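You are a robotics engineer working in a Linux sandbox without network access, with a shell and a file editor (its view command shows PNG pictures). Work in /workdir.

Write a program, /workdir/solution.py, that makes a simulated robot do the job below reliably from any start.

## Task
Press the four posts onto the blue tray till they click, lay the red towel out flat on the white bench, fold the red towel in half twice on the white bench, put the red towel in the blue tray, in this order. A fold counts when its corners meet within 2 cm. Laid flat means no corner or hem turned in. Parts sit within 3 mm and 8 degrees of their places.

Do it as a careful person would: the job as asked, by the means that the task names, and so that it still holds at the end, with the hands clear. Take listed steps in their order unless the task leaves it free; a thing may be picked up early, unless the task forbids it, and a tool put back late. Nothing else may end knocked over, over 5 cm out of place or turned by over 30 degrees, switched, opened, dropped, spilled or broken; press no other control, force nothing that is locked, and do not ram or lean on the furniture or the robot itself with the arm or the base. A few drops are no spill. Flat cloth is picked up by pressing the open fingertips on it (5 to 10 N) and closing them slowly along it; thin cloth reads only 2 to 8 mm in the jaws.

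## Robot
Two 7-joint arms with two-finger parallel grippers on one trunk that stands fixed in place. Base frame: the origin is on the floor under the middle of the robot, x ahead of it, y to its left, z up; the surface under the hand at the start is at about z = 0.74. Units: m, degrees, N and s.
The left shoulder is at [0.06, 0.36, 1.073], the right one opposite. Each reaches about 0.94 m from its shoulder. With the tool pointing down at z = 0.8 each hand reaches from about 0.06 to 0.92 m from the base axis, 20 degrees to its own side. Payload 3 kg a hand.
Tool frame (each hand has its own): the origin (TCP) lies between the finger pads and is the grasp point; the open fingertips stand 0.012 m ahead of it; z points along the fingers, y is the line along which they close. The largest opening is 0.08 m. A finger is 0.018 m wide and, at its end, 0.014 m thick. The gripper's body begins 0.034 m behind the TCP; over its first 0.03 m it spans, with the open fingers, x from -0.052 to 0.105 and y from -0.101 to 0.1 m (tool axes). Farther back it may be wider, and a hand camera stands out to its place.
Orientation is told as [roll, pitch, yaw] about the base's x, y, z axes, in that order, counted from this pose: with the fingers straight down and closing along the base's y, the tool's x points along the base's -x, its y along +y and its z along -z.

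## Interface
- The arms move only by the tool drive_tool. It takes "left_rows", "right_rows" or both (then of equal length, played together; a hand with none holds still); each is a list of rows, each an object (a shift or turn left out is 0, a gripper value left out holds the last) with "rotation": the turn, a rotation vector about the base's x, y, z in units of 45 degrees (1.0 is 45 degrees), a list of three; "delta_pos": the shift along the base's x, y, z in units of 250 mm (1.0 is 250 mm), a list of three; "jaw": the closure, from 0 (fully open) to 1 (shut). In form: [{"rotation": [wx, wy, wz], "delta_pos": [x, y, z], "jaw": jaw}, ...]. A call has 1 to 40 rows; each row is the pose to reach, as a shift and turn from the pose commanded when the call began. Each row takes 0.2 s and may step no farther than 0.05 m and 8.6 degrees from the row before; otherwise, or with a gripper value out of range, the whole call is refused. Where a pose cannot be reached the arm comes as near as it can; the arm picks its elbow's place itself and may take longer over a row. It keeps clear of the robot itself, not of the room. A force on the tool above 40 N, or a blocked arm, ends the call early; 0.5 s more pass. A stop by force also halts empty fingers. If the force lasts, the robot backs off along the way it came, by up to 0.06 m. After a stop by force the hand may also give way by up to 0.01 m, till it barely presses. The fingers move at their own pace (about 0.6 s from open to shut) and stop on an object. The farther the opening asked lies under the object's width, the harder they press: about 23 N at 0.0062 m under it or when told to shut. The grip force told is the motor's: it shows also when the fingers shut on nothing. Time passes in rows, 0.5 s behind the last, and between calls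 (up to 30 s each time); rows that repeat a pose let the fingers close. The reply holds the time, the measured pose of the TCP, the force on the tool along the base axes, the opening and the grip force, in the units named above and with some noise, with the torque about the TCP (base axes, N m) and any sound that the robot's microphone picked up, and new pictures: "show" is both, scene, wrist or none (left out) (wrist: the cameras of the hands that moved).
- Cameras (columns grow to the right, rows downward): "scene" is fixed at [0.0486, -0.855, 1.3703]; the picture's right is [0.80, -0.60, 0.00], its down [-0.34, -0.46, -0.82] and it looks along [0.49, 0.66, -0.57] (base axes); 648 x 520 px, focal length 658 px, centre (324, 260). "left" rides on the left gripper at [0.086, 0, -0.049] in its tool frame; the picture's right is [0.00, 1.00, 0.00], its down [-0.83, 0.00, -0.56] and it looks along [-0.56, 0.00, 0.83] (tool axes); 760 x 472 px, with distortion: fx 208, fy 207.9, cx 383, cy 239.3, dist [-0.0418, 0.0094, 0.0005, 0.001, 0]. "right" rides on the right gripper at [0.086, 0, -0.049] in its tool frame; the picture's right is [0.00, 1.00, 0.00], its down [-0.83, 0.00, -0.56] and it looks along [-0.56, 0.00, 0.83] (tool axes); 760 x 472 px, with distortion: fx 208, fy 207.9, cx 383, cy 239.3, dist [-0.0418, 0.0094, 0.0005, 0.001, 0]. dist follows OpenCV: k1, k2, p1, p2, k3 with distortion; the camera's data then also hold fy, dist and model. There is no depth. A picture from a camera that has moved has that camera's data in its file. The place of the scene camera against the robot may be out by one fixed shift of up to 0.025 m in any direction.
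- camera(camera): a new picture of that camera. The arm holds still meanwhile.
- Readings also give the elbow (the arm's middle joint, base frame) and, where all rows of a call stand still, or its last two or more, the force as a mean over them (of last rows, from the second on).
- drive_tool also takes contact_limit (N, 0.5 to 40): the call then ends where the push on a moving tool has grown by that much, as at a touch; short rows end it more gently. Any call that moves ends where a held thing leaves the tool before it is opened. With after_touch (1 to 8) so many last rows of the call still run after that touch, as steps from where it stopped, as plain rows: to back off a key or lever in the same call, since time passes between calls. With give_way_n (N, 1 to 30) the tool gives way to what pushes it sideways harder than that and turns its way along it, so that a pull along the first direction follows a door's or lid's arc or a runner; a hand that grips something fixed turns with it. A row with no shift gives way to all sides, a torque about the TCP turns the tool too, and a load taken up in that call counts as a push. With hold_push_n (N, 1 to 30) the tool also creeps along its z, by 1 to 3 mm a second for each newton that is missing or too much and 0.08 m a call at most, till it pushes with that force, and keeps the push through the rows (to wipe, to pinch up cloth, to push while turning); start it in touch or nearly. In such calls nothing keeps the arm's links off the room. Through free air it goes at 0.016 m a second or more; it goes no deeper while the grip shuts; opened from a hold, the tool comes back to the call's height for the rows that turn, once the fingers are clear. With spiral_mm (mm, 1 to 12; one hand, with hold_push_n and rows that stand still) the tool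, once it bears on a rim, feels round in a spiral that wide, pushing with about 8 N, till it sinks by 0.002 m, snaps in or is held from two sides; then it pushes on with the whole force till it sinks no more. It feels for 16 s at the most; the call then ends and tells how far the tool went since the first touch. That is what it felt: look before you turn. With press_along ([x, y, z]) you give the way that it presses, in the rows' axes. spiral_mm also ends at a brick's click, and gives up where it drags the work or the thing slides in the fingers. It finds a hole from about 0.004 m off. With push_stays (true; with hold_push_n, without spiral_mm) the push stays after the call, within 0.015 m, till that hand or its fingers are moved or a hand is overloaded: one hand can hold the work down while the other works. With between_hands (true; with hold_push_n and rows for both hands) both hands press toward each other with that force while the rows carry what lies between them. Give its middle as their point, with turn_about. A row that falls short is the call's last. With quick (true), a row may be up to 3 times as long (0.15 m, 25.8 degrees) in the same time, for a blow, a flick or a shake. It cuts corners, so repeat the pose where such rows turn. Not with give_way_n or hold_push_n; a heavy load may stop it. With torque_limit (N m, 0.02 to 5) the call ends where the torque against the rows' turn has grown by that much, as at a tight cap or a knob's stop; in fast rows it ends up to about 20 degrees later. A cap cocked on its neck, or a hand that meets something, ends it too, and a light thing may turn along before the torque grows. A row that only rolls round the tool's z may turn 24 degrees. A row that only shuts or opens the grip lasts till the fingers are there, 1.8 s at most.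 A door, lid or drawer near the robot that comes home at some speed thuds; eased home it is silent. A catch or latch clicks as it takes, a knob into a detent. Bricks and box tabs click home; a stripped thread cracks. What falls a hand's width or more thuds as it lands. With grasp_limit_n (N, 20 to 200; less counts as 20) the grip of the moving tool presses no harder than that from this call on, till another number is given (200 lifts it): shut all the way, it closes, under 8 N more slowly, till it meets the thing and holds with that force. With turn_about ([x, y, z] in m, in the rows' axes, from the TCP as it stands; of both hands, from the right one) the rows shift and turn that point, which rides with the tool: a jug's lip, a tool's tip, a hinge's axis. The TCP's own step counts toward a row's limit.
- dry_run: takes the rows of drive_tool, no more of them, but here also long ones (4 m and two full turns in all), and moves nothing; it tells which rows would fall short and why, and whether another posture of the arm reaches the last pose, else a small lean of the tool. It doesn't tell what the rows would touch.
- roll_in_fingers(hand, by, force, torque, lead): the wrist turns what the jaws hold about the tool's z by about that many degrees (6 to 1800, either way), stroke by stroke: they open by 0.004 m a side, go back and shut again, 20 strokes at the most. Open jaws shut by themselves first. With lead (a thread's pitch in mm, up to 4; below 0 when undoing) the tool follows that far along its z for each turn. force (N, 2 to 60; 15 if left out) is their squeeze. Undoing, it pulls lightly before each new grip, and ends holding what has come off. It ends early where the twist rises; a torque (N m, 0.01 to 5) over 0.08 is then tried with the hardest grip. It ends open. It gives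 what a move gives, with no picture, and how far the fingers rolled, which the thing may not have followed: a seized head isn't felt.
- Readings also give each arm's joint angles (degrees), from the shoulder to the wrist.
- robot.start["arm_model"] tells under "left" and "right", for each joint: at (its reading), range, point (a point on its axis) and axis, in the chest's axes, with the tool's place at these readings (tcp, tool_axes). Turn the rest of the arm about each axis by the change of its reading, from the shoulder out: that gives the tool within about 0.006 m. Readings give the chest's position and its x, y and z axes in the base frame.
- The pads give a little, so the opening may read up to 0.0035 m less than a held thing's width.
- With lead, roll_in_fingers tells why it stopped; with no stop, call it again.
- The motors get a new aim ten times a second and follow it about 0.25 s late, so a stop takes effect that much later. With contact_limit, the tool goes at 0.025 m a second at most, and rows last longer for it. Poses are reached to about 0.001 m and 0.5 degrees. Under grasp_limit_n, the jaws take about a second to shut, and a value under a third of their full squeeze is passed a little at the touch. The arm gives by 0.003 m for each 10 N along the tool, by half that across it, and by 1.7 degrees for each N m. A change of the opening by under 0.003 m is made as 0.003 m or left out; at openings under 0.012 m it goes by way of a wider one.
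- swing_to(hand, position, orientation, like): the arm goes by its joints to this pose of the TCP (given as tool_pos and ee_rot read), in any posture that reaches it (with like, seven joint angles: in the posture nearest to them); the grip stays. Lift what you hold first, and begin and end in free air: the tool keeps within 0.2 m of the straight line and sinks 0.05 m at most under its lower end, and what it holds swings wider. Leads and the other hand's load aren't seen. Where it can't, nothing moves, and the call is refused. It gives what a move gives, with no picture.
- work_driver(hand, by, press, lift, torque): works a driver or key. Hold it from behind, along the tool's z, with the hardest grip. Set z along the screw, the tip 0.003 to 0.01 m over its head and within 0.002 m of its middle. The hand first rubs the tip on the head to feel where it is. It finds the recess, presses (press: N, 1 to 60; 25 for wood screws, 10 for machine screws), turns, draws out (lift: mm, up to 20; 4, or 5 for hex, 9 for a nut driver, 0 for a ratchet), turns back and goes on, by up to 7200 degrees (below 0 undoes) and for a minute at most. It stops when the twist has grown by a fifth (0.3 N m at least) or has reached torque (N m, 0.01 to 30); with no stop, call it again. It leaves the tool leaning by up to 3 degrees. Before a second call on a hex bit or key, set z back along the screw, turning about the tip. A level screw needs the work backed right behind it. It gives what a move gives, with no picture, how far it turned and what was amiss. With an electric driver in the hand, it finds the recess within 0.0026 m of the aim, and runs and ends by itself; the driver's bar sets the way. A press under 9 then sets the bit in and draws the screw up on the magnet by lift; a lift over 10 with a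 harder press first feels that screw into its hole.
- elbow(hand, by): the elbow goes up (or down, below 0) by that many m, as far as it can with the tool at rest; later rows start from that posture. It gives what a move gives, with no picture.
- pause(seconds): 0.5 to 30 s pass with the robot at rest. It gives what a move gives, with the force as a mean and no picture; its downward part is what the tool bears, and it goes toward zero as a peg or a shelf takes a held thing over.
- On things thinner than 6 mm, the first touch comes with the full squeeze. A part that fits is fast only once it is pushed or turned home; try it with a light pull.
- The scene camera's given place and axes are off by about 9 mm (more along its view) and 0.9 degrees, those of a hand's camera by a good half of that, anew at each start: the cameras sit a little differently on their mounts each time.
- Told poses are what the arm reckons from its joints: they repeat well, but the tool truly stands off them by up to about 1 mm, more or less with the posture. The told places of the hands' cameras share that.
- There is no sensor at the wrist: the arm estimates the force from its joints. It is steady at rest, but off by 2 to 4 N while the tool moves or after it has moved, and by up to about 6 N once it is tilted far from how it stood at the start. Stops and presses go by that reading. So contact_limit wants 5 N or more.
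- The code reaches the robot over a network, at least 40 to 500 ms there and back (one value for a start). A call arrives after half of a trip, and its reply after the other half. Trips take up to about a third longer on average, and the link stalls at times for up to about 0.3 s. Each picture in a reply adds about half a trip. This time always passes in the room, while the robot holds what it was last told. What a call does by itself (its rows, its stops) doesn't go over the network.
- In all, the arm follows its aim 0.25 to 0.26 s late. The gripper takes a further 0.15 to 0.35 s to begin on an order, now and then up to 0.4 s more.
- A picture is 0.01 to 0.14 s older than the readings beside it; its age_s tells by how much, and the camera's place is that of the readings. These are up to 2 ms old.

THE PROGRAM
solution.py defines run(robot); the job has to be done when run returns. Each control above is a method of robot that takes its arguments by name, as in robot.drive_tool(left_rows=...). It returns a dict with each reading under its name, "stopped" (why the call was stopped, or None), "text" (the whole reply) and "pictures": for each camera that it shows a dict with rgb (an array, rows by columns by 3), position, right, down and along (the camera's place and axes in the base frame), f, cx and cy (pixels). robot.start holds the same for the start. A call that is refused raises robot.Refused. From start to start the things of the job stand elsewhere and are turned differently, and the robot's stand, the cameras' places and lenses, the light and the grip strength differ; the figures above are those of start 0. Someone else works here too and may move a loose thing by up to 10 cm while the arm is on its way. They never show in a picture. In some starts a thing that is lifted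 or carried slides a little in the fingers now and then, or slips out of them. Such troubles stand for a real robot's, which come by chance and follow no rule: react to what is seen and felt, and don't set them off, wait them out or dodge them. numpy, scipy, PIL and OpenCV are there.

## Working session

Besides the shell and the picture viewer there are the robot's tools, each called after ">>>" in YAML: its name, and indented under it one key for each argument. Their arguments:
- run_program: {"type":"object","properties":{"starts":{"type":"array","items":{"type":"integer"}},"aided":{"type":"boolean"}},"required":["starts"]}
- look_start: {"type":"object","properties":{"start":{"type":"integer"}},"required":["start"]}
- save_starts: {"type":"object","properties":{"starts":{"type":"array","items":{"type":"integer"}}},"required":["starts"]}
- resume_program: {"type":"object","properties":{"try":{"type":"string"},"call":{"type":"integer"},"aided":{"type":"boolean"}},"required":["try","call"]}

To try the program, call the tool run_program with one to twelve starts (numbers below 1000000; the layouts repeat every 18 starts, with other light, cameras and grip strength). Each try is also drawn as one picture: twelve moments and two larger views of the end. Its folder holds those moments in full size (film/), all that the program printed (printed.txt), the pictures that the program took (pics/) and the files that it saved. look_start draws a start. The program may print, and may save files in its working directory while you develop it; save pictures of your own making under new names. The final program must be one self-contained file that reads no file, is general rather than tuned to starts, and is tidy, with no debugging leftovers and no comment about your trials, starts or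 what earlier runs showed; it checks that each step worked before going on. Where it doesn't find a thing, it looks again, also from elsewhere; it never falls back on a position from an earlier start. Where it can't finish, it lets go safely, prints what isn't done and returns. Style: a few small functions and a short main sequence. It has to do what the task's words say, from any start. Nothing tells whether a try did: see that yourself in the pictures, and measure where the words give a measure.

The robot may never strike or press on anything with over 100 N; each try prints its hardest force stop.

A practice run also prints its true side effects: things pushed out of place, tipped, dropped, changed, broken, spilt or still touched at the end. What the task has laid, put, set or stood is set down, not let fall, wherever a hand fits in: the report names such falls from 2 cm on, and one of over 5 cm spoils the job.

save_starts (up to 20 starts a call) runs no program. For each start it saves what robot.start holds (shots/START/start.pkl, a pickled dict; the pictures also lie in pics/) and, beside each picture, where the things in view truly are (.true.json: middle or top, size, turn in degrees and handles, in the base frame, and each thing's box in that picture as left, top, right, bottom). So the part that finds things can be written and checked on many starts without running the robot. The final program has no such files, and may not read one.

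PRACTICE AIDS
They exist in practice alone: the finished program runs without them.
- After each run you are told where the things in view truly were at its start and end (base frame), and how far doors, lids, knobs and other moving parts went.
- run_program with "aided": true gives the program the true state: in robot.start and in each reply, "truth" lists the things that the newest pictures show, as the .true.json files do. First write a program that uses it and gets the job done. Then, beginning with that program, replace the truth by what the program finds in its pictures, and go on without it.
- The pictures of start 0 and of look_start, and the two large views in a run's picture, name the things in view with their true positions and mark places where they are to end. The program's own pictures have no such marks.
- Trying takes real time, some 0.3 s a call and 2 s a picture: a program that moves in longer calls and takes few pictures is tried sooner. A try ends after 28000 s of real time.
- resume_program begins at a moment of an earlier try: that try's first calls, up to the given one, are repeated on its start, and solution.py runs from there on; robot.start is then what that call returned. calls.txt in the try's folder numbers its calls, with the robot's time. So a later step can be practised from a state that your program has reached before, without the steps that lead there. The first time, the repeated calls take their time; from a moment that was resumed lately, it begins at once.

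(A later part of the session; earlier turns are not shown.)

```bash
cd /workdir; cat src/50_cloth.py src/60_towel.py
```

```text
# ---------------------------------------------------------------- handling cloth

PINCH_Z, HOVER = BENCH + 0.016, 0.11
# A pinch has the TCP so far inside the rim, opens the jaws so wide, moves inward so far while they shut and must then
# read at least so much. Its styles are the hand's turn from the rim's outward direction, its added tilt and their cost.
# Fingers that start on the cloth take its top layer only; one that starts beside it scoops up all layers.
Pinch = namedtuple('Pinch', 'inset opening creep least styles')
ANY_PINCH = Pinch(.02, .04, 0, .0007, [(flip + skew, 0, abs(skew) / 25) for flip in (0, 180) for skew in (0, -30, 30, -60, 60)])
TOP_PINCH = Pinch(.02, .04, 0, .0007, [(180 + skew, tilt, abs(skew) / 30 - tilt / 30) for skew in (0, 25, -25, 45, -45) for tilt in (0, -15)])
CORNER_SCOOP = Pinch(.015, .072, 0, .0007, [(180 + skew, tilt, abs(skew) / 20 + abs(tilt) / 30) for skew in (0, 14, -14) for tilt in (0, -15, 15)])
EDGE_SCOOP = Pinch(.018, .052, .024, .003, [(turn, tilt, abs(tilt) / 20) for turn in (-90, 90) for tilt in (0, -15, 15)])


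def leaning(arm, spot, height, yaw):
    """A pose whose fingers lean outward where the arm is stretched, and inward where it is cramped."""
    reach = spot - arm.shoulder
    far, most = np.hypot(np.linalg.norm(reach), height - .1), 22 + 80 * height
    lean = 250 * (far - np.clip(far, .36, .68)) * unit(reach) @ heading(yaw)
    return np.array([*spot, PINCH_Z + height, yaw, -np.clip(lean, -most, most)])


def above(pose):
    """A pose to hover over a grip, drawn back along the fingers."""
    return raised(pose, HOVER) + [*(HOVER * np.tan(np.radians(pose[4])) * heading(pose[3])), 0, 0, 0]


# A station (x, y, height, facing) places the middle between the hands and turns the held edge to face a way.
# Steps (back, height) lead to the station at which the towel is let go.

def trailing(length):
    """Steps that let a hanging towel down, its free hem first, and draw it out flat."""
    return [(length + .075, length + .03), (length + .035, length - .015), (.045, .012), (0, .004)]


def doubling(length):
    """Steps that draw the lower half of a hanging towel out backward, and bring the held edge forward over it."""
    return [(-.05, length + .02), (-.03, length - .01), (.06, length - .03), (.11, length - .065),
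            (length / 2 + .04, length / 2 - .015), (.11, .095), (0, .006)]


def course(start, end, steps, drift):
    """The stations from a grip on the bench up, round and through the steps; the seventh is the first step."""
    lay = np.array([(*(end[:2] - back * heading(end[3])), height, end[3]) for back, height in steps])
    lifted = start + [drift, drift, 1, 0] * (lay[0] - start)
    return np.array([start + [0, 0, .04, 0], *np.linspace(lifted, lay[0], 6), *lay[1:]])


def carried(arm, grip, start, stations):
    """The poses of a hand that has a grip at one station and keeps it through others."""
    added = [0, 0, 0, 0, grip[4] - leaning(arm, grip[:2], 0, grip[3])[4]]
    return [leaning(arm, [x, y] + spin(facing - start[3]) @ (grip[:2] - start[:2]), height, grip[3] + facing - start[3]) + added
            for x, y, height, facing in stations]


def plan_together(choices):
    """From each arm's (ways, extra costs, opening), the cheapest plans on which the arms keep apart; or None."""
    plans = {}
    for arm, (ways, extra, opening) in choices.items():
        found = arm.plan(ways, extra, swing=False, opening=opening, alone=True, count=200)
        plans[arm] = list({(way.tobytes(), *np.round(posture[:5] / 30)): (cost, posture, way)
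                           for cost, posture, way in found[::-1]}.values())
        if not found:
            return None
    if len(plans) == 1:
        return {arm: min(plans[arm], key=lambda plan: plan[0])}
    paths = densify(np.array([[way[0], *way] for found in plans.values() for _, _, way in found]), .05, 15)
    bodies = []
    for (arm, found), own in zip(plans.items(), np.split(paths, [len(paths) - len(plans[arm])])):
        joints = [np.array([posture for _, posture, _ in found])]
        for poses in own.swapaxes(0, 1):
            joints.append(arm.inverse(poses, joints[-1])[0])
        centres, radii = arm.spheres(np.hstack(joints).reshape(-1, 7), .04)
        bodies.append(zip(found, centres.reshape(len(found), len(joints), -1, 3)))
    near = []  # DEV
    for (one, ours), (other, theirs) in sorted(itertools.product(*bodies), key=lambda both: both[0][0][0] + both[1][0][0]):
        if gap_between(ours, theirs, radii).min() > 0:
            return dict(zip(plans, (one, other)))
        g = gap_between(ours, theirs, radii); near.append((round(g.min(), 3), int(g.argmin()), len(g), round(one[0], 1), round(other[0], 1), one[2][1, 3:].round().tolist(), other[2][1, 3:].round().tolist()))  # DEV
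    log('TOO NEAR', near[0], max(near))  # DEV
    return None


class Hold:
    """One hand or two at the towel's rim, each with its pinch, and the course along which they are to carry it."""

    def __init__(self, cell, places, facing):
        self.cell = cell
        self.corners, self.pinches = ({arm: place[part] for arm, place in places.items()} for part in (0, 1))
        self.spots = {arm: corner.tip - (pinch.inset + pinch.creep) * heading(corner.outward)
                      for arm, (corner, pinch) in places.items()}
        self.start = np.array([*np.mean(list(self.spots.values()), 0), 0, facing])
        self.stations = self.plans = self.grips = None

    def plan(self, end, steps, drift):
        """Find postures in which the hands can follow the steps to a station. Tells whether there are any."""
        self.stations, choices = course(self.start, end, steps, drift), {}
        for arm, pinch in self.pinches.items():
            ways = []
            for turn, tilt, _ in pinch.styles:
                grip = leaning(arm, self.spots[arm], 0, self.corners[arm].outward + turn) + [0, 0, 0, 0, tilt]
                poses = carried(arm, grip, self.start, self.stations)
                ways.append([above(grip), grip, *poses, above(poses[-1])])
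            choices[arm] = ways, [cost for _, _, cost in pinch.styles], pinch.opening
        self.plans = plan_together(choices)
        log('HOLD', [a.name for a in self.spots], self.start, end, self.plans and np.array([p[0] for p in self.plans.values()]))  # DEV
        return self.plans is not None

    def hover(self):
        """Swing the hands over their places. Tells whether they got there."""
        for arm, plan in sorted(self.plans.items(), key=lambda item: -item[0].side):
            if arm.other not in self.plans:
                arm.other.park()
            if np.isinf(arm.rate_swings(plan[1][None])[0]):
                arm.park()
            if np.isinf(arm.rate_swings(plan[1][None])[0]) or arm.take_up([plan]) is None:
                return False
        return True

    def aim(self, arm, skew):
        """The grip on a hand's place as a close look shows it; None if the towel has been moved."""
        corner, pinch, planned = self.corners[arm], self.pinches[arm], self.plans[arm][2][1]
        seen = Outline(self.cell, arm.look(), corner.tip)
        if not pinch.creep:
            tip = (seen.corner_near(corner.tip, corner.outward, .03) or corner).tip
        else:
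            tip, skew = seen.edge_near(corner.tip, corner.outward), 0
        log('AIM', arm.name, skew, tip - corner.tip, np.linalg.norm(seen.rim - tip, axis=1).min())  # DEV
        if np.linalg.norm(seen.rim - tip, axis=1).min() > .015:
            return None
        self.corners[arm] = corner._replace(tip=tip)
        return np.array([*(tip - pinch.inset * heading(corner.outward + skew)), planned[2], planned[3] + skew, planned[4]])

    def work_jaws(self, arms, parts, **options):
        """Take the jaws through parts of their openings, each hand moving as its pinch asks."""
        rows = {}
        for arm in arms:
            pinch, turn = self.pinches[arm], arm.pose[3] - self.plans[arm][2][1, 3]
            way = pinch.creep * heading(self.corners[arm].outward + turn)
            rows[f'{arm.name}_rows'] = [{'jaw': float(1 - part * pinch.opening / MAX_OPENING),
                                         'delta_pos': [*((part - parts[0]) * way / .25).tolist(), 0.0]} for part in parts]
        return self.cell.call('drive_tool', **rows, **options)

    def shut(self, arms):
        """Press the fingertips down and close them slowly, going on where a snag stops them."""
        parts = [1] * 4 + [*np.linspace(1, 0, 9), 0]
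        for push in (7, 4, 3):
            if not self.work_jaws(arms, parts, hold_push_n=push)['stopped']:
                break
            parts = [*np.linspace(max(arm.read('grip_width') / self.pinches[arm].opening for arm in arms), 0, 8), 0]
        if any(arm.read('grip_force') < 8 for arm in arms):
            self.work_jaws(arms, [0, 0])

    def holds(self, arm):
        return self.pinches[arm].least < arm.read('grip_width') < .02

    def take(self):
        """Press the open fingertips down and close them along the bench; a hand that misses tries again, turned a little."""
        waiting = list(self.plans)
        for skew in (0, 20, -20, 10) if self.hover() else ():
            grips = {arm: self.aim(arm, skew) for arm in waiting}
            if any(grip is None for grip in grips.values()):
                break
            self.work_jaws(grips, [1])
            self.cell.drive({arm: [raised(grip, .03), raised(grip, .006)] for arm, grip in grips.items()}, speed=.1)
            self.shut(grips)
            self.cell.drive({arm: [raised(arm.pose, .012)] for arm in grips}, speed=.06)
            log('PINCH', [a.name for a in grips], np.array([a.read('grip_width') for a in grips]))  # DEV
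            waiting = [arm for arm in self.plans if not self.holds(arm)]
            if not waiting:
                self.settle_grips()
                return True
            self.let_go(waiting, press=False)
        self.let_go([arm for arm in self.plans if arm not in waiting], press=False)
        return False

    def settle_grips(self, slack=.002):
        """Centre the grips on the first station, as far apart as the hands now stand."""
        span = np.linalg.norm(np.ptp([arm.pose[:2] for arm in self.plans], axis=0))
        self.grips = {arm: np.array([*(self.start[:2] + unit(self.spots[arm] - self.start[:2]) * (span - slack) / 2), *way[1, 2:]])
                      for arm, (_, _, way) in self.plans.items()}

    def follow(self, stations, speed=.16):
        """Move without setting the towel swinging, and go on to the end if it slips. Tells whether it is still held."""
        ways = {arm: carried(arm, grip, self.start, stations) for arm, grip in self.grips.items()}
        if self.cell.drive(ways, speed=speed, ease=5)['stopped']:
            self.cell.drive({arm: poses[-1:] for arm, poses in ways.items()}, speed=speed)
        return all(map(self.holds, ways))

    def stretch(self):
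        """Draw the hanging towel taut between the hands."""
        left, right = self.cell.left, self.cell.right
        apart = right.pose[:2] + .58 * unit(left.pose[:2] - right.pose[:2])
        left.move([[*apart, *left.pose[2:]]], speed=.025, contact_limit=7)
        self.settle_grips(.008)
        log('SPAN', np.linalg.norm(left.pose[:2] - right.pose[:2]))  # DEV

    def let_go(self, arms, press=True):
        """Open the jaws, if need be pressing lightly to smooth the pleat, and lift the hands off."""
        if arms:
            self.work_jaws(arms, *([[0] * 4 + [*np.linspace(.3, 1.1, 6)]] if press else [[.6]]), **({'hold_push_n': 4} if press else {}))
            self.cell.drive({arm: [raised(arm.pose, .035), above(arm.pose)] for arm in arms}, speed=.12)


# ---------------------------------------------------------------- the towel

HALF, QUARTER = np.array([TOWEL[1] / 2, TOWEL[0]]), np.array([TOWEL[0] / 2, TOWEL[1] / 2])
SQUARE = np.array(list(itertools.product(np.linspace(-.5, .5, 7), repeat=2)))
FLANKS = [(0, 42), (42, 0), (6, 48), (48, 6)]  # the square's points that the hands may take next


def look_at_towel(cell, spot, distance=.4):
    """The towel's whole outline: seen from over a spot, else from over the part in sight or from elsewhere."""
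    others = [(cell.front + .27, cell.tray[1] + y) for y in (.45, .1, .7)]
    for _ in range(6):
        arm = cell.right if spot[1] < cell.tray[1] + .15 else cell.left
        arm.other.park()
        view = arm.look_at(spot, distance, tilts=(25, 15, 0, -15))
        towel = Outline(cell, view) if view else None
        if towel and towel.area > .01 and not towel.cut.any() and np.linalg.norm(towel.middle - spot) < .15:
            towel_truth(cell, 'seen')  # DEV
            return towel
        if towel and towel.area > .003:
            spot, distance = towel.middle, min(distance + .05, .5)
        elif others:
            spot = others.pop(0)
    raise Unfinished('the towel was not found')


def strain(arm, spots, height=0):
    reach = np.hypot(np.linalg.norm(spots - arm.shoulder, axis=-1), max(height - .1, 0))
    return np.maximum((reach - .7) / .08, (.44 - reach) / .07).clip(0) ** 2


def handiest_end(hold, facing, size, steps):
    """The cost of the best place to lay the towel with a size (depth, width), facing a way, and the station there."""
    cell, turn = hold.cell, facing - hold.start[3]
    middles = level_grid(cell.front + np.arange(.1, .45, .015), cell.tray[1] + np.arange(.2, .8, .015))[..., :2].reshape(-1, 2)
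    rim = middles[:, None] + (SQUARE * size) @ spin(facing).T
    room = np.min([cell.beside_tray(rim) - .1, cell.before_leaflet(rim, BENCH) - .055,
                   2 * (rim[..., 0] - cell.front - .045), .5 * (cell.end - .2 - rim[..., 1])], axis=(0, 2))
    costs = (np.minimum(room, 0) / .025) ** 2 + (turn / 120) ** 2
    costs += np.min([strain(cell.left, rim[:, a]) + strain(cell.right, rim[:, b]) for a, b in FLANKS], 0)
    ends = middles + (size[0] / 2 - .015) * heading(facing)
    for arm, spot in hold.spots.items():
        hands = ends + spin(turn) @ (spot - hold.start[:2])
        costs += np.max([strain(arm, hands - back * heading(facing), height) for back, height in steps], 0) + strain(arm, spot)
    return costs.min() + np.linalg.norm(ends[costs.argmin()] - hold.start[:2]), np.array([*ends[costs.argmin()], 0, facing])


def best_hold(options, steps, tries, drift):
    """Of options (cost, end, hold), the cheapest hold that the arms can carry through; or None."""
    for _, end, hold in sorted(options, key=lambda option: option[0])[:tries]:
        if hold.plan(end, steps, drift):
            return hold
    return None


def two_handed(cell, pair, size, steps, behind=None):
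    """Options for taking a pair of places (corner, pinch), one in each hand, and laying the towel down from them.
    The spot behind them, if there is one, is to stay behind."""
    options = []
    for right, left in (pair, pair[::-1]):
        across = 90 + wrap(bearing(left[0].tip - right[0].tip) - 90)
        for side in (-90, 90) if abs(across - 90) < 125 else ():
            if behind is None or (left[0].tip - behind) @ heading(across + side) > 0:
                hold = Hold(cell, {cell.right: right, cell.left: left}, across + side)
                for final in range(0, 181, 15):
                    cost, end = handiest_end(hold, final + side, size, steps)
                    options.append((cost + ((final - 90) / 90) ** 2 + ((across - 90) / 120) ** 2, end, hold))
    return options


def hold_by_pair(cell, towel, least):
    """A hold on two corners that seem to end a long hem or, failing that, on two that lie opposite; or None."""
    ranked, steps = [], trailing(TOWEL[0] - .014)
    for pair in itertools.combinations(towel.corners, 2):
        poorer, better = sorted(pair, key=lambda corner: corner.merit)
        line = better.tip - poorer.tip
        span, merit = np.linalg.norm(line), poorer.merit + better.merit
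        if 25 < abs(wrap(better.outward - bearing(line))) < 65 and .45 < span < .54 and better.merit > .5:
            ranked.append((2 + merit - 15 * abs(span - TOWEL[1]), pair))
        elif span > least:
            ranked.append((.5 * merit + 5 * (span - .6), pair))
    log('PAIRS', [(round(m, 2), np.round([c.tip for c in p], 2).tolist()) for m, p in ranked])  # DEV
    return first(best_hold(two_handed(cell, [(corner, ANY_PINCH) for corner in pair], TOWEL, steps, towel.middle), steps, 4, .7)
                 for _, pair in sorted(ranked, key=lambda item: -item[0])[:3])


def hold_by_one(cell, towel, shunned):
    """A hold on the likeliest of the towel's own corners, or on any spot of its rim; or None."""
    spots = towel.rim[::len(towel.rim) // 8]
    corners = towel.corners + [Corner(spot, bearing(spot - towel.middle), 0, -1) for spot in spots]
    steps, size = trailing(.56), np.array([.58, .2])

    def promise(corner):
        tried = sum(np.linalg.norm(corner.tip - spot) < .04 for spot in shunned)
        return corner.merit + np.linalg.norm(corner.tip - towel.middle) - .5 * tried

    for corner in sorted(corners, key=promise, reverse=True):
        holds = [Hold(cell, {arm: (corner, ANY_PINCH)}, corner.outward) for arm in (cell.left, cell.right)]
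        options = [(*handiest_end(hold, corner.outward + wrap(facing - corner.outward), size, steps), hold)
                   for hold in holds for facing in (-105, -90, -75, 75, 90, 105)]
        hold = best_hold(options, steps, 4, .7)
        if hold:
            return hold
    return None


def spread_towel(cell, spot):
    """Lay the towel out flat. Hung by one corner it shows the opposite one; hung by these two, it shows the others."""
    shunned = []
    for attempt in range(9):
        towel = look_at_towel(cell, spot)
        corners = towel.as_rectangle(TOWEL, .022)
        if corners and max(corner.blunt for corner in corners) < .013:
            return towel
        hold = hold_by_pair(cell, towel, .54 - .015 * attempt) or hold_by_one(cell, towel, shunned)
        if hold is None:
            break
        spot = towel.middle
        if hold.take():
            if hold.follow(hold.stations[:7], .22) and len(hold.grips) == 2:
                hold.stretch()
            hold.follow(hold.stations[6:])
            hold.let_go(hold.grips)
            spot = hold.stations[-1, :2] - (.16 if len(hold.grips) == 2 else .28) * heading(hold.stations[-1, 3])
        else:
            shunned += [corner.tip for corner in hold.corners.values()]
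    raise Unfinished('the towel could not be laid flat')


def meet_corners(hold):
    """Bring each held corner down on the corner that lies below it, as its hand's camera shows that."""
    ways, end = {}, hold.stations[-1]
    for arm, grip in hold.grips.items():
        pose, outward = carried(arm, grip, hold.start, [end])[0], hold.corners[arm].outward + end[3] - hold.start[3]
        tip = .85 * hold.pinches[arm].inset * heading(outward)
        below = Outline(hold.cell, arm.look(), pose[:2]).corner_near(pose[:2] + tip, outward, .09)
        log('BELOW', arm.name, below and below.tip, below and below.tip - pose[:2] - tip, below and below.blunt)  # DEV
        if below:
            pose[:2] = below.tip - tip
        ways[arm] = [pose + [*(-.025 * heading(end[3])), .035, 0, 0], pose]
    towel_truth(hold.cell, 'below')  # DEV
    return not hold.cell.drive(ways, speed=.1, ease=4)['stopped']


def fold_towel(cell, towel, size, pinch):
    """Fold the towel across its length: hang it by a short side, lay its lower half and bring that side over."""
    folded, steps = np.array([size[1] / 2, size[0]]), doubling(size[1] - .7 * pinch.inset)
    for _ in range(3):
        corners = towel.as_rectangle(size, .035)
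        hold = corners and best_hold([option for pair in (corners[:2], corners[2:]) for option in
                                      two_handed(cell, [(corner, pinch) for corner in pair], folded, steps, towel.middle)], steps, 16, .7)
        if not hold:
            return None
        if hold.take():
            towel_truth(cell, 'taken')  # DEV
            held = hold.follow(hold.stations[:7], .22)
            scene(cell, 'hung')  # DEV
            held = hold.follow(hold.stations[6:-1], .14) and held and meet_corners(hold)
            for a in hold.grips: a.look()  # DEV
            towel_truth(cell, 'placed')  # DEV
            hold.let_go(hold.grips, press=pinch is TOP_PINCH)
            end = hold.stations[-1]
            towel = look_at_towel(cell, end[:2] - .45 * folded[0] * heading(end[3]), .3)
            return towel if held and towel.as_rectangle(folded, .035) else None
        towel = look_at_towel(cell, towel.middle)
    return None
```

View /workdir/v/a.png

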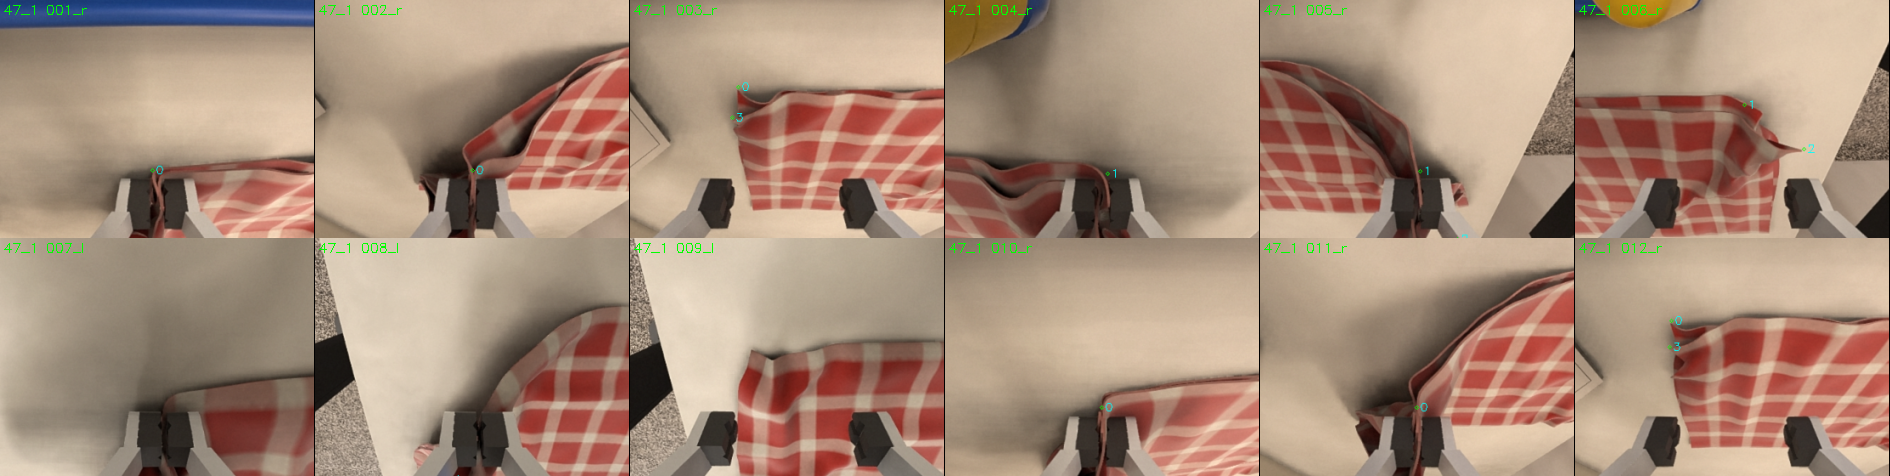

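```bash
cd /workdir; cat src/40_outline.py; cat dev/x_base.py dev/x7.py dev/m1.py
```

```text
# ---------------------------------------------------------------- seeing the towel

PIXEL = 0.0015
Corner = namedtuple('Corner', 'tip outward blunt merit')


class Outline:
    """The towel as a picture from a hand's camera shows it from above: its rim and the corners of that."""

    def __init__(self, cell, view, near=None, z=BENCH + .004):
        self.origin = np.array([cell.front - .04, cell.tray[1] - .2])
        grid = level_grid(self.origin[0] + np.arange(0, BENCH_DEPTH + .04, PIXEL), np.arange(self.origin[1], cell.end, PIXEL), z)
        r, g, b = np.moveaxis(view.sample(grid), -1, 0) + .01
        pixels = view.pixels(grid)
        fingers = (pixels[..., 1] > 308) & (np.abs(pixels[..., 0] - view.lens[0, 2]) < 190)
        seen = (g > 1) & ~fingers & (view.eye[2] - z > .3 * np.linalg.norm(grid - view.eye, axis=-1))
        redness = cv2.GaussianBlur(np.log(r / g), (0, 0), 1)
        redness -= np.percentile(redness[seen & (b < 1.2 * r) & (g > .6 * np.median(g[seen]))], 30)
        cloth = (seen & (redness > .15) & (b > .72 * g) & (cell.before_leaflet(grid[..., :2], z) > 0)).astype(np.uint8)
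        cloth = cv2.morphologyEx(cloth, cv2.MORPH_OPEN, np.ones((2, 2)), anchor=(0, 0), borderValue=0)
        cloth = cv2.morphologyEx(np.pad(cloth, 10), cv2.MORPH_CLOSE, cv2.getStructuringElement(cv2.MORPH_ELLIPSE, (17, 17)))
        rims = cv2.findContours(cloth[10:-10, 10:-10], cv2.RETR_EXTERNAL, cv2.CHAIN_APPROX_NONE)[0]
        if near is not None:
            rims = [rim for rim in rims if cv2.pointPolygonTest(rim, (near - self.origin)[::-1] / PIXEL, True) > -.06 / PIXEL]
        rim = max(rims, key=cv2.contourArea, default=np.zeros((1, 1, 2), np.int32))
        inside = cv2.drawContours(np.zeros(seen.shape, np.uint8), [rim], 0, 1, cv2.FILLED)
        self.area, self.rim = cv2.contourArea(rim) * PIXEL ** 2, self.origin + PIXEL * rim[:, 0, ::-1]
        self.middle = self.origin + PIXEL * np.argwhere(inside).mean(0)
        self.cut = cv2.erode(seen.astype(np.uint8), np.ones((9, 9)))[rim[:, 0, 1], rim[:, 0, 0]] == 0
        slopes = np.gradient(cv2.GaussianBlur(np.clip(redness, 0, .6), (0, 0), 1.5))
        self.stripes = (slopes[0] + 1j * slopes[1]) * cv2.erode(inside, np.ones((9, 9)))
        self.corners = self.find_corners() if self.area > .001 else []

    def weave(self, spot):
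        """Four times the stripes' direction near a spot, as a complex number that is longer the more they agree."""
        low = np.maximum(((spot - self.origin - .033) / PIXEL).astype(int), 0)
        slopes = self.stripes[low[0]:low[0] + 44, low[1]:low[1] + 44]
        return (np.abs(slopes) * np.exp(4j * np.angle(slopes))).sum() / (np.abs(slopes).sum() + 1e-6)

    def find_corners(self):
        """The rim's corners. Merit is near 1 for square ones along the stripes, as the towel's own are if they lie free."""
        closed = np.vstack([self.rim, self.rim[:1]])
        lengths = np.r_[0, np.cumsum(np.linalg.norm(np.diff(closed, axis=0), axis=1))]
        rim = np.column_stack([np.interp(np.arange(0, lengths[-1], .002), lengths, part) for part in closed.T])
        ahead, behind = (np.roll(rim, shift, 0) - rim for shift in (-18, 18))
        angles = (bearing(behind.T) - bearing(ahead.T)) % 360
        corners = []
        for k in np.flatnonzero((angles < 130) & (angles == minimum_filter1d(angles, 31, mode='wrap'))):
            sides = [np.take(rim, k + way * np.arange(5, 24), 0, mode='wrap') for way in (1, -1)]
            ways = [unit(side[-6:].mean(0) - side[:6].mean(0)) for side in sides]
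            meeting = np.linalg.lstsq(np.column_stack([ways[0], -ways[1]]), sides[1].mean(0) - sides[0].mean(0), rcond=None)[0]
            tip = sides[0].mean(0) + meeting[0] * ways[0]
            blunt = np.linalg.norm(tip - rim[k])
            outward, angle = bearing(-ways[0] - ways[1]), abs(wrap(bearing(ways[1]) - bearing(ways[0])))
            weave = -(self.weave(rim[k] - .04 * heading(outward)) * np.exp(-4j * np.radians(outward))).real
            if not self.cut[np.linalg.norm(self.rim - rim[k], axis=1) < .02].any():
                merit = max(0, .5 + 1.3 * weave - max(abs(angle - 83) - 12, 0) / 50 - 25 * max(blunt - .005, 0))
                corners.append(Corner(rim[k] + (tip - rim[k]) * min(1, .005 / (blunt + 1e-6)), outward, blunt, merit))
        return corners

    def corner_near(self, spot, outward, within):
        """The corner nearest to a spot that points about that way; or None."""
        fitting = [corner for corner in self.corners
                   if np.linalg.norm(corner.tip - spot) < within and abs(wrap(corner.outward - outward)) < 40]
        return min(fitting, key=lambda corner: np.linalg.norm(corner.tip - spot), default=None)

    def edge_near(self, spot, outward):
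        """Where the rim crosses the line that runs outward through a spot near it."""
        out, aside = ((self.rim - spot) @ spin(outward)).T
        close = (np.abs(out) < .025) & (np.abs(aside) < .025) & ~self.cut
        return spot + np.median(out[close]) * heading(outward) if close.any() else spot

    def as_rectangle(self, size, slack):
        """The four corners, counterclockwise from a short side on, if the towel lies as a rectangle of this size."""
        middle, length, width, yaw = box_round(self.rim)
        corners = [self.corner_near(middle + spin(yaw) @ (signs * [length, width] / 2), yaw + bearing(signs), .06)
                   for signs in np.array([(1, -1), (1, 1), (-1, 1), (-1, -1)])]
        if None in corners:
            return None
        tips = np.array([corner.tip for corner in corners])
        sides = np.linalg.norm(np.roll(tips, -1, 0) - tips, axis=1)
        log('RECT', sides, self.area / np.prod(size), np.array([c.blunt for c in corners]))  # DEV
        return corners if np.abs(sides - np.tile(size, 2)).max() < slack and self.area > (1 - 4 * slack) * np.prod(size) else None


def truth_cell(robot, st):
    import json
    s = pickle.load(open(f'/workdir/shots/{st % 18}/start.pkl', 'rb'))
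    if 'arm_model' not in robot.start:
        robot.start['arm_model'] = s['arm_model']; robot.start.setdefault('chest position', s['chest position'])
    cell = Cell(robot)
    T = {t['name']: t for c in ('scene', 'left', 'right') for t in json.load(open(f'/workdir/shots/{st % 18}/pics/000_{c}.true.json'))['things']}
    cell.tray = np.array([*T['blue tray']['centre'][:2], T['blue tray']['yaw']])
    cell.front, cell.end = T['white bench']['top'][0] - .338, T['white bench']['top'][1] + .615
    for a in (cell.left, cell.right): a.yaw = a.read('ee_rot')[2]
    return cell
def towel_truth(cell, tag=''):
    for t in cell.readings.get('truth') or []:
        if t['name'] == 'red towel':
            c = np.array(t['own_corners']); d = lambda i, j: round(float(np.linalg.norm((c[i] - c[j])[:2])) * 1000)
            log('TOWEL', tag, c, t.get('lies_open'), t.get('top_z'), {f'{i}{j}': d(i, j) for i, j in itertools.combinations(range(4), 2) if d(i, j) < 100 and abs(c[i,2]-c[j,2]) < .1}); cell.mid = np.array(t['centre'][:2]); return c
def scene(cell, tag=''):
    p = cell.call('camera', camera='scene')['pictures']['scene']; keep('scene', (p, cell.readings.get('truth'), np.zeros(6), np.zeros(5))); return towel_truth(cell, tag)
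def pop():
    L = open('/workdir/dev/queue').read().split('\n'); open('/workdir/dev/queue', 'w').write('\n'.join(L[1:])); log('VARIANT', L[0]); return eval(L[0])
def run(robot):
    try: experiment(robot)
    except Exception: log(traceback.format_exc()); print('FAILED')
def setup(robot):
    cell = truth_cell(robot, 1); cell.fitted = [0, 1, 2, 3]; cell.leaflet = np.array([.825, -.185, 2])
    cell.left.mount = pickle.load(open('/workdir/runs/010_start1/p028_left.pkl', 'rb'))[2]; cell.right.mount = pickle.load(open('/workdir/runs/010_start1/p019_right.pkl', 'rb'))[2]
    return cell
def setup(robot):
    cell = truth_cell(robot, 1); cell.fitted = [0, 1, 2, 3]; cell.leaflet = np.array([.825, -.185, 2])
    cell.left.mount = pickle.load(open('/workdir/runs/010_start1/p028_left.pkl', 'rb'))[2]; cell.right.mount = pickle.load(open('/workdir/runs/010_start1/p019_right.pkl', 'rb'))[2]
    return cell
def truth(cell, tag, pic=False):
    if pic: return scene(cell, tag)
    cell.call('camera', camera='scene'); return towel_truth(cell, tag)
def experiment(robot):
    cell = setup(robot); f, k = pop(); f(cell, **k)
def both(cell):
    towel = look_at_towel(cell, towel_truth(cell).mean(0)[:2])
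    towel = fold_towel(cell, towel, TOWEL, TOP_PINCH); log('FOLD1', bool(towel))
    towel = fold_towel(cell, towel, HALF, CORNER_SCOOP); log('FOLD2', bool(towel))
def second(cell):
    towel_truth(cell)
    towel = look_at_towel(cell, cell.mid, .3)
    towel = fold_towel(cell, towel, HALF, CORNER_SCOOP); log('FOLD2', bool(towel))
def jaws(cell, arm, e, widths, rolls=None, **o):
    """inner finger stays; e = direction to the outer finger"""
    rolls = np.zeros(len(widths)) + (0 if rolls is None else rolls); w0 = widths[0]
    rows = [{'jaw': float(1 - w / .08), 'delta_pos': [*((w - w0) / 2 * heading(e) / .25).tolist(), 0.], 'rotation': [*(heading(e + 90) * r / 45).tolist(), 0.]} for w, r in zip(widths, rolls)]
    return cell.call('drive_tool', **{f'{arm.name}_rows': rows}, **o)
def lab(cell, tests):
    for name, idx, e, side, a, b, opening, roll, force, release in tests:
        arm = getattr(cell, name); c = truth(cell, 'start')
        tip = c[idx, :2].mean(0) if isinstance(idx, list) else np.array(idx); idx = idx if isinstance(idx, list) else []
        def rel(tag, pic=False):
            if pic: arm.look(); c = towel_truth(cell)
            else: c = truth(cell, '')
            r = np.c_[(c[idx, :2] - tip) @ np.column_stack([heading(e), heading(side)]), c[idx, 2] - BENCH]
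            log('REL', tag, (1000 * r).round().astype(int), 'h', round(1000 * (arm.pose[2] - BENCH), 1), 'w', arm.read('grip_width'), 'Fz', arm.read('ft_force')[2], 'M', round(arm.read('ft_torque')[:2] @ heading(e + 90), 2))
        spot = tip - a * heading(side) - (b - opening / 2) * heading(e)
        grips = [leaning(arm, spot, 0, side + f) + [0, 0, 0, 0, t] for t in (0, -15, 15) for f in (180, 0)]
        arm.other.park(); way = arm.swing([[above(g), g] for g in grips], extra=[0, 1, .5, 1.5, .5, 1.5], opening=opening); g = way[1]
        log('REL ----', name, idx, e, a, b, opening, roll, force, release, g[3:]); rel('before')
        cell.drive({arm: [raised(g, .03), raised(g, .005)]}, speed=.12, opening=opening)
        jaws(cell, arm, e, [opening] * 6, roll, hold_push_n=force); log('REL pressed', round(1000 * (arm.pose[2] - BENCH), 1), arm.read('ft_force'), round(arm.read('ft_torque')[:2] @ heading(e + 90), 2))
        r = jaws(cell, arm, e, [*np.linspace(opening, 0, 10), 0], [*np.linspace(0, roll, 10), roll], hold_push_n=force)
        if r['stopped']: log('REL STOP', arm.read('grip_width')); jaws(cell, arm, e, [*np.linspace(arm.read('grip_width'), 0, 7), 0], hold_push_n=force)
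        rel('closed', True); g = np.array([*arm.pose[:2], *g[2:]]); back = np.r_[-heading(e) - heading(side), 0, 0, 0]
        cell.drive({arm: [raised(g, .02), raised(g, .09) + .025 * back]}, speed=.12); rel('lifted', True)
        cell.drive({arm: [raised(g, .02), raised(g, .002)]}, speed=.12)
        if release: jaws(cell, arm, e, [0] * 4 + [*np.linspace(.012, opening, 6)], hold_push_n=release)
        else: jaws(cell, arm, e, [0, .015, .03, opening])
        cell.drive({arm: [raised(g, .06)]}, speed=.1); rel('away', True); cell.drive({arm: [above(g)]})
def experiment(robot):
    cell = Cell(robot)
    survey(cell)
    fit_posts(cell); log('STAGE posts done', cell.readings['time_s'])
    spot = cell.heap.data.mean(0) if cell.heap else np.array([cell.front + .27, cell.tray[1] + .45])
    cell.heap, cell.loose = None, []
    cell.left.park()
    cell.end = find_end(cell, cell.left.look())
    towel = spread_towel(cell, spot); log('STAGE flat', cell.readings['time_s'])
    towel = fold_towel(cell, towel, TOWEL, TOP_PINCH); log('STAGE fold1', bool(towel), cell.readings['time_s'])
```

```bash
cd /workdir; cat src/20_vision.py; cat dev/lg.sh dev/pw.py dev/pv.py dev/seq.py
```

```text
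# ---------------------------------------------------------------- pictures

class View:
    """A white-balanced picture and the camera that took it."""

    def __init__(self, picture, mount=np.zeros(6)):
        self.picture = picture
        rgb = cv2.GaussianBlur(picture['rgb'].astype(np.float32), (0, 0), .6) + 1
        grey = rgb[(rgb.min(2) > .65 * rgb.max(2)) & (rgb[..., 1] > 60)]
        self.rgb = rgb / np.median(grey / grey[:, 1:2], 0) if len(grey) else rgb
        self.lens = np.array([[picture['f'], 0, picture['cx']], [0, picture.get('fy', picture['f']), picture['cy']],
                              [0, 0, 1]], float)
        self.distortion = np.array(picture.get('dist', np.zeros(5)), float)
        self.correct(mount)

    def correct(self, mount):
        """Place the camera by its told pose and a correction (shift, turn) in its own axes."""
        told = np.column_stack([self.picture[key] for key in ('right', 'down', 'along')])
        self.eye = self.picture['position'] + told @ mount[:3]
        self.axes = told @ Rotation.from_rotvec(mount[3:]).as_matrix()

    def pixels(self, points):
        local = (np.asarray(points) - self.eye) @ self.axes
        x, y = np.moveaxis(local[..., :2] / np.maximum(local[..., 2:], 1e-3), -1, 0)
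        k1, k2, p1, p2, _ = self.distortion
        square = x * x + y * y
        gain = 1 + k1 * square + k2 * square ** 2
        bent = np.stack([x * gain + 2 * p1 * x * y + p2 * (square + 2 * x * x),
                         y * gain + 2 * p2 * x * y + p1 * (square + 2 * y * y)], -1)
        return bent * np.diag(self.lens)[:2] + self.lens[:2, 2]

    def spots(self, pixels, z=BENCH):
        """Where the rays through pixels meet the level z."""
        flat = cv2.undistortPoints(np.reshape(pixels, (-1, 1, 2)).astype(float), self.lens, self.distortion)[:, 0]
        rays = np.c_[flat, np.ones(len(flat))] @ self.axes.T
        return self.eye[:2] + rays[:, :2] * (z - self.eye[2]) / np.minimum(rays[:, 2:], -1e-3)

    def sample(self, points):
        """The colours at a grid (rows, columns, 3) of points; 0 outside the picture."""
        return cv2.remap(self.rgb, self.pixels(points).astype(np.float32), None, cv2.INTER_LINEAR)

    def outlines(self, has_colour, least=25):
        mask = has_colour(cv2.resize(self.rgb, None, fx=2, fy=2)).astype(np.uint8)
        found = cv2.findContours(mask, cv2.RETR_EXTERNAL, cv2.CHAIN_APPROX_NONE)[0]
        return [outline[:, 0] / 2 - .25 for outline in found if cv2.contourArea(outline) >= 4 * least]

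    def holds(self, outline):
        return outline.min() > 1 and (outline.max(0) < np.array(self.rgb.shape[1::-1]) - 2).all()


def is_yellow(rgb):
    r, g, b = np.moveaxis(rgb, -1, 0)
    return (g - b > .3 * g) & (g > .62 * r) & (r > 25) & (r > .95 * g)


def is_blue(rgb):
    r, g, b = np.moveaxis(rgb, -1, 0)
    return (b - r > .27 * b) & (b > 1.12 * g) & (b > 18)


def box_round(spots):
    """Middle, long side, short side and direction of the long side of the least rectangle round spots."""
    middle, (a, b), yaw = cv2.minAreaRect((1000 * spots).astype(np.float32))
    return np.array(middle) / 1000, max(a, b) / 1000, min(a, b) / 1000, yaw + 90 * (b > a)


def area_of(spots):
    return cv2.contourArea((1000 * spots).astype(np.float32)) / 1e6


def rings(profile, angles=range(0, 360, 15)):
    """Points on circles (place along x, radius) about the x axis; angles count from the top."""
    return np.array([[(x, *(radius * heading(angle))[::-1]) for angle in angles] for x, radius in profile])


# A post's surface, with its socket toward +x.
POST = rings([(POST_LENGTH / 2, POST_RADIUS)] + [(-POST_LENGTH / 2 + .006 * (1 - heading(a)[1]), POST_RADIUS * heading(a)[0])
                                                 for a in (0, 20, 40, 60, 75, 90)]).reshape(-1, 3)
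FAN = np.column_stack([heading(angle) for angle in range(0, 360, 15)])


def lying(post, points=POST, floor=BENCH):
    """Points of a post that lies at (x, y, direction of its socket), in the base frame."""
    return np.concatenate([points[..., :2] @ spin(post[2]).T + post[:2], points[..., 2:] + floor + POST_RADIUS], -1)


def overhang(view, outline, points):
    """By how many pixels the picture of a convex body stands out over an outline, in each direction."""
    return (view.pixels(points) @ FAN).max(0) - (outline @ FAN).max(0)


def socket_signs(view, post, floor):
    """How plainly the picture shows this post's ring, and its hole where that faces the camera."""
    facing = int(bearing([view.eye[2] - floor, (view.eye[:2] - post[:2]) @ heading(post[2] + 90)]))
    skin = rings([(x, POST_RADIUS) for x in np.arange(.005, .0181, .0005)], range(facing - 40, facing + 41, 8))
    shade = view.sample(lying(post, skin, floor))[..., 0].mean(1) + 1
    ring = (1 - 2 * shade[5:-5] / (shade[:-10] + shade[10:])).max()
    hole = lying(post, rings([(POST_LENGTH / 2, .002)]), floor)
    shown = unit(view.eye - hole[0, 0])[:2] @ heading(post[2])
    darkness = 1 - view.sample(hole)[..., 0].mean() / np.median(shade)
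    return min(ring, .04), np.clip(shown - .15, 0, .3) * (darkness - .18 - .4 * shown)


def find_posts(cell, view):
    """The posts that lie in full view, as (pose, outline, how sure its direction is)."""
    found = []
    for outline in filter(view.holds, view.outlines(is_yellow)):
        middle, length, _, yaw = box_round(view.spots(outline, BENCH + POST_RADIUS))
        if not .04 < length < .11 or cell.clearance(np.r_[middle, BENCH + .03]) < -.012 or middle[1] < cell.tray[1] - .3:
            continue
        if any(np.linalg.norm(view.spots(outline, TRAY_RIM + .03) - cell.pins()[pin], axis=1).min() < .016 for pin in cell.fitted):
            continue
        floor = floor_at(cell, middle)
        fits = [least_squares(lambda post: overhang(view, outline, lying(post, floor=floor)), [*middle, yaw + flip],
                              x_scale=[.001, .001, 3], max_nfev=12) for flip in (0, 180)]
        signs = [sum(socket_signs(view, fit.x, floor)) - .15 * fit.fun.std() for fit in fits]
        best = fits[int(np.argmax(signs))]
        size = np.linalg.norm(np.ptp(outline, axis=0))
        if best.fun.std() < .3 + .022 * size and abs(best.fun.mean()) < .6 + .03 * size:
            found.append((best.x, outline, abs(signs[0] - signs[1])))
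    return found


def floor_at(cell, spot):
    return TRAY_FLOOR if cell.tray is not None and cell.beside_tray(spot) < 0 else BENCH


def find_tray(view):
    """The tray's middle and the direction of its short sides, or None."""
    for outline in sorted(view.outlines(is_blue, 800), key=len, reverse=True):
        spots = view.spots(outline, TRAY_RIM - .004)
        middle, length, width, yaw = box_round(spots)
        if np.abs([width, length] - 2 * TRAY_HALF).max() < .028 and area_of(spots) > .75 * length * width:
            return np.array([*middle, yaw + 90])
    return None


def find_leaflet(view):
    """The middle of the leaflet's foot and the way it leans, from the two blue figures low on it; or None."""
    figures = []
    for outline in filter(view.holds, view.outlines(is_blue, 80)):
        spots = view.spots(outline, BENCH + .055)
        if .004 < area_of(spots) < .04:
            moments = cv2.moments(outline.astype(np.float32))
            figures.append(view.spots([moments['m10'] / moments['m00'], moments['m01'] / moments['m00']], BENCH + .055)[0])
    for left, right in sorted(itertools.permutations(figures, 2), key=lambda pair: pair[0][0] + pair[1][0]):
        yaw = wrap(bearing(left - right) - 90)
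        if abs(np.linalg.norm(left - right) - .202) < .018 and abs(yaw) < 30:
            return np.array([*((left + right) / 2 - .035 * heading(yaw)), yaw])
    return None


def level_grid(xs, ys, z=BENCH):
    return np.stack(np.meshgrid(xs, ys, [z], indexing='ij'), -1)[:, :, 0]


def find_front(view, y):
    """The x of the bench's front edge near y: the first long, sharp step from the dark floor to the bright top."""
    xs = np.arange(.2, .62, .002)
    shade = np.log(view.sample(level_grid(xs, np.arange(y - .25, y + .25, .004)))[..., 1] + 5)
    smooth = cv2.blur(shade, (9, 3))
    grain = cv2.blur(np.abs(shade - cv2.blur(shade, (5, 5))), (9, 3))
    plain = np.median(smooth - 8 * grain, axis=1)
    seen = np.median(shade, axis=1) > np.log(6)
    return xs[4 + np.argmax((plain[8:] - plain[:-8]) * seen[:-8])]


def find_end(cell, view):
    """The y of the bench's left edge, by the wall: the sharpest step into shade there."""
    ys = cell.tray[1] + BENCH_LEFT + np.arange(-.04, .2, .002)
    shade = np.log(view.sample(level_grid(cell.front + np.arange(.03, .45, .004), ys))[..., 1] + 5)
    steps = np.median(np.where(shade[:, 6:] > np.log(6), shade[:, :-6] - shade[:, 6:], 0), axis=0)
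    log('end', ys[3 + steps.argmax()], steps.max())  # DEV
    return ys[3 + steps.argmax()] if steps.max() > .12 else cell.end


def find_pin(view, guess):
    """The place of the bare pin near a guess: a grey disc amid the blue. Or None."""
    steps = np.arange(-32, 33) * .0005
    r, _, b = np.moveaxis(view.sample(level_grid(guess[0] + steps, guess[1] + steps, PIN_TOP - .002)), -1, 0)
    blue = np.clip((b - r) / (b + 1) / .45, 0, 1).astype(np.float32)
    radii = np.hypot(*np.meshgrid(steps[17:-17], steps[17:-17]))
    disc, ring = radii < .0038, (radii > .0045) & (radii < .007)
    match = cv2.matchTemplate(blue, (ring / ring.sum() - disc / disc.sum()).astype(np.float32), cv2.TM_CCORR)
    log('pin match', match.max())  # DEV
    return guess + steps[15:-15][list(np.unravel_index(match.argmax(), match.shape))] if match.max() > .36 else None


def shows_yellow(view, points):
    """Whether a post's colour fills the places of a grid of points in the picture."""
    return np.mean(is_yellow(view.sample(points))) > .9


def find_heap(cell, view):
    """The spots that the crumpled towel covers, as a tree to search; or None."""
    spots = level_grid(cell.front + np.arange(0, BENCH_DEPTH, .004), np.arange(cell.tray[1], cell.end, .004), BENCH + .015)
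    r, g, _ = np.moveaxis(view.sample(spots), -1, 0)
    red = cv2.morphologyEx(((r > 1.6 * g) & (r > 20)).astype(np.uint8), cv2.MORPH_OPEN, np.ones((2, 2)))
    red = cv2.morphologyEx(red, cv2.MORPH_CLOSE, np.ones((7, 7))) > 0
    return cKDTree(spots[red][:, :2]) if red.any() else None


def calibrate(cell, views):
    """Correct the mounts of the hands' cameras so that all their views agree on where the posts lie."""
    arms = list(views)
    sights = [(arms.index(arm), view, *sight) for arm in arms for view in views[arm] for sight in find_posts(cell, view)]
    posts, matched = [], []
    for camera, view, post, outline, _ in sorted(sights, key=lambda sight: -sight[4]):
        gaps = [np.linalg.norm(post[:2] - known[:2]) for known in posts]
        if min(gaps, default=1) > .03:
            posts.append(post)
            gaps.append(0)
        matched.append((camera, view, int(np.argmin(gaps)), outline))

    def errors(x):
        parts = [x[:12] / np.tile([.004, .004, .006, .006, .006, .006], 2)]
        for camera, view, index, outline in matched:
            view.correct(x[6 * camera:6 * camera + 6])
            ahead, behind = overhang(view, outline, lying(x[12 + 3 * index:15 + 3 * index])).reshape(2, -1)
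            parts += [ahead - behind, .2 * (ahead + behind - np.mean(ahead + behind))]
        return np.concatenate(parts)

    scale = np.r_[np.tile([.001] * 3 + [.003] * 3, 2), np.tile([.001, .001, 3], len(posts))]
    x = least_squares(errors, np.r_[np.zeros(12), np.ravel(posts)], loss='soft_l1', x_scale=scale, max_nfev=25).x
    for camera, arm in enumerate(arms):
        arm.mount = x[6 * camera:6 * camera + 6]
        for view in views[arm]:
            view.correct(arm.mount)
    counts = np.bincount([index for _, _, index, _ in matched], minlength=len(posts))
    log('calibrated', x[:12], counts, x[12:].reshape(-1, 3))  # DEV
    return [x[12 + 3 * index:15 + 3 * index] for index in np.argsort(-counts)[:4] if counts[index] > 1]


d=$(ls -d /workdir/runs/* | tail -1); echo $d; grep -E "${1:-TOWEL|PINCH|HOLD|SHIFT|Error|line |VARIANT|REFUSED|NEAR}" $d/log.txt | sed 's/, / /g; s/0\././g' | cut -c1-${2:-220}
# pw.py cols run:n run:n ... hand pictures with true corners
exec(open('/workdir/dev/off.py').read())
ims=[];labs=[]
for a in sys.argv[2:]:
    run,ns=a.split(':')
    for n in eval('['+ns+']'):
      for n in (n if hasattr(n,'__iter__') else [n]):
        fs=sorted(glob.glob('/workdir/runs/%s/p*.pkl'%run)); f=fs[n-1 if n>0 else n]
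        v=load(f); im=np.ascontiguousarray(np.clip(v.picture['rgb']*200./np.percentile(v.picture['rgb'],90),0,255).astype(np.uint8)[...,::-1]); c=truthc(v)
        if c is not None:
            for k,p in enumerate(c):
                u=tuple(int(x) for x in np.clip(v.pixels(p),-999,9999)); cv2.circle(im,u,2,(0,255,0),1); cv2.putText(im,str(k),(u[0]+4,u[1]+4),0,.45,(255,255,0),1)
        if 'scene' not in f: im=im[110:390,200:570]
        ims.append(im); labs.append(run[1:].replace('start','')+' '+f.split('/')[-1][1:6])
save(ims,int(sys.argv[1]),315,238,labs)
exec(open('/workdir/dev/off.py').read())
d=sorted(glob.glob('/workdir/runs/*'))[-1] if len(sys.argv)<4 else glob.glob('/workdir/runs/'+sys.argv[3]+'*')[0]
fs=sorted(glob.glob(d+'/p*.pkl')); sel=eval(sys.argv[1]); cols=int(sys.argv[2])
fs=[f for f in fs if int(f.split('/')[-1][1:4]) in sel]; ims=[]
for f in fs:
    v=load(f); im=np.ascontiguousarray(v.picture['rgb'][...,::-1]); im=cv2.resize(im,None,fx=2,fy=2,interpolation=cv2.INTER_CUBIC); c=truthc(v)
    if c is not None:
        for k,p in enumerate(v.pixels(c)): u=tuple((2*p+.5).round().astype(int).clip(-5000,5000).tolist()); cv2.circle(im,u,4,(0,255,0),1); cv2.putText(im,str(k),(u[0]+5,u[1]+5),0,.6,(255,255,0),2)
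    ims.append(im[0:750,0:1000] if 'scene' in f else im[330:810,446:1086] if v.pose[2]<.9 else im[100:760,320:1200])
w=1560//cols; save(ims,cols,w,w*3//4,[f.split('/')[-1][:-4] for f in fs])
# overview pictures of the spreading, one row per run
exec(open('/workdir/dev/off.py').read())
import re
def seq(run):
    L=open(run+'/log.txt').read().split('\n'); out=[]; last=None; on=False
    for l in L:
        if 'STAGE posts' in l: on=True
        m=re.search(r'kept (\d+) (\w+)',l)
        if m: last='%s/p%03d_%s.pkl'%(run,int(m[1]),m[2])
        if on and 'TOWEL seen' in l: out.append([last,None,[]])
        if out and 'HOLD' in l and 'None' not in l: out[-1][1]=l
        if out and ('PINCH' in l or 'SPAN' in l or 'stopped in' in l or 'TAKE' in l): out[-1][2].append(l)
        if out and 'SPOTS' in l: out[-1].append(eval(l.split('SPOTS')[1]))
    return out
if __name__=='__main__':
  ims=[];labs=[]; N=int(sys.argv[1])
  for run in sys.argv[2:]:
    st=int(run.split('start')[1]); c=mkcell(st); c.end=tr(st,'white bench')[0]['top'][1]+.615
    S=seq(run)[:N]
    for f,h,p,*sp in S:
        v=load(f); o=Outline(c,v); im,to=rect(v,[c.front+.29,c.tray[1]+.5],[.36,.42],.002); marks(im,to,v)
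        for k in o.corners: cv2.putText(im,'%.1f'%k.merit,to(k.tip+.035*heading(k.outward)),0,.4,(0,0,0),1)
        lab=f.split('/')[-2][4:]+' '+f.split('/')[-1][1:4]
        if h:
            a=re.findall(r'\[[^\]]*\]',h); s=eval(a[1]); e=eval(a[2]); lab+=' '+''.join(n[0] for n in eval(a[0]))
            cv2.arrowedLine(im,to(np.array(s[:2])),to(np.array(s[:2])+.05*heading(s[3])),(255,0,255),2); cv2.arrowedLine(im,to(np.array(e[:2])),to(np.array(e[:2])+.05*heading(e[3])),(255,200,0),1)
        for q in (sp[0] if sp else []): cv2.circle(im,to(np.array(q)),7,(255,0,255),1)
        lab+=' '+' '.join(('P' if 'PINCH' in q else 'S'+q.split()[-1][1:5] if 'SPAN' in q else '!') for q in p)
        ims.append(im); labs.append(lab)
    cols=5 if N>5 else N
    for k in range(-len(S)%cols): ims.append(np.zeros_like(im)); labs.append('')
  save(ims,cols,380,326,labs)
```

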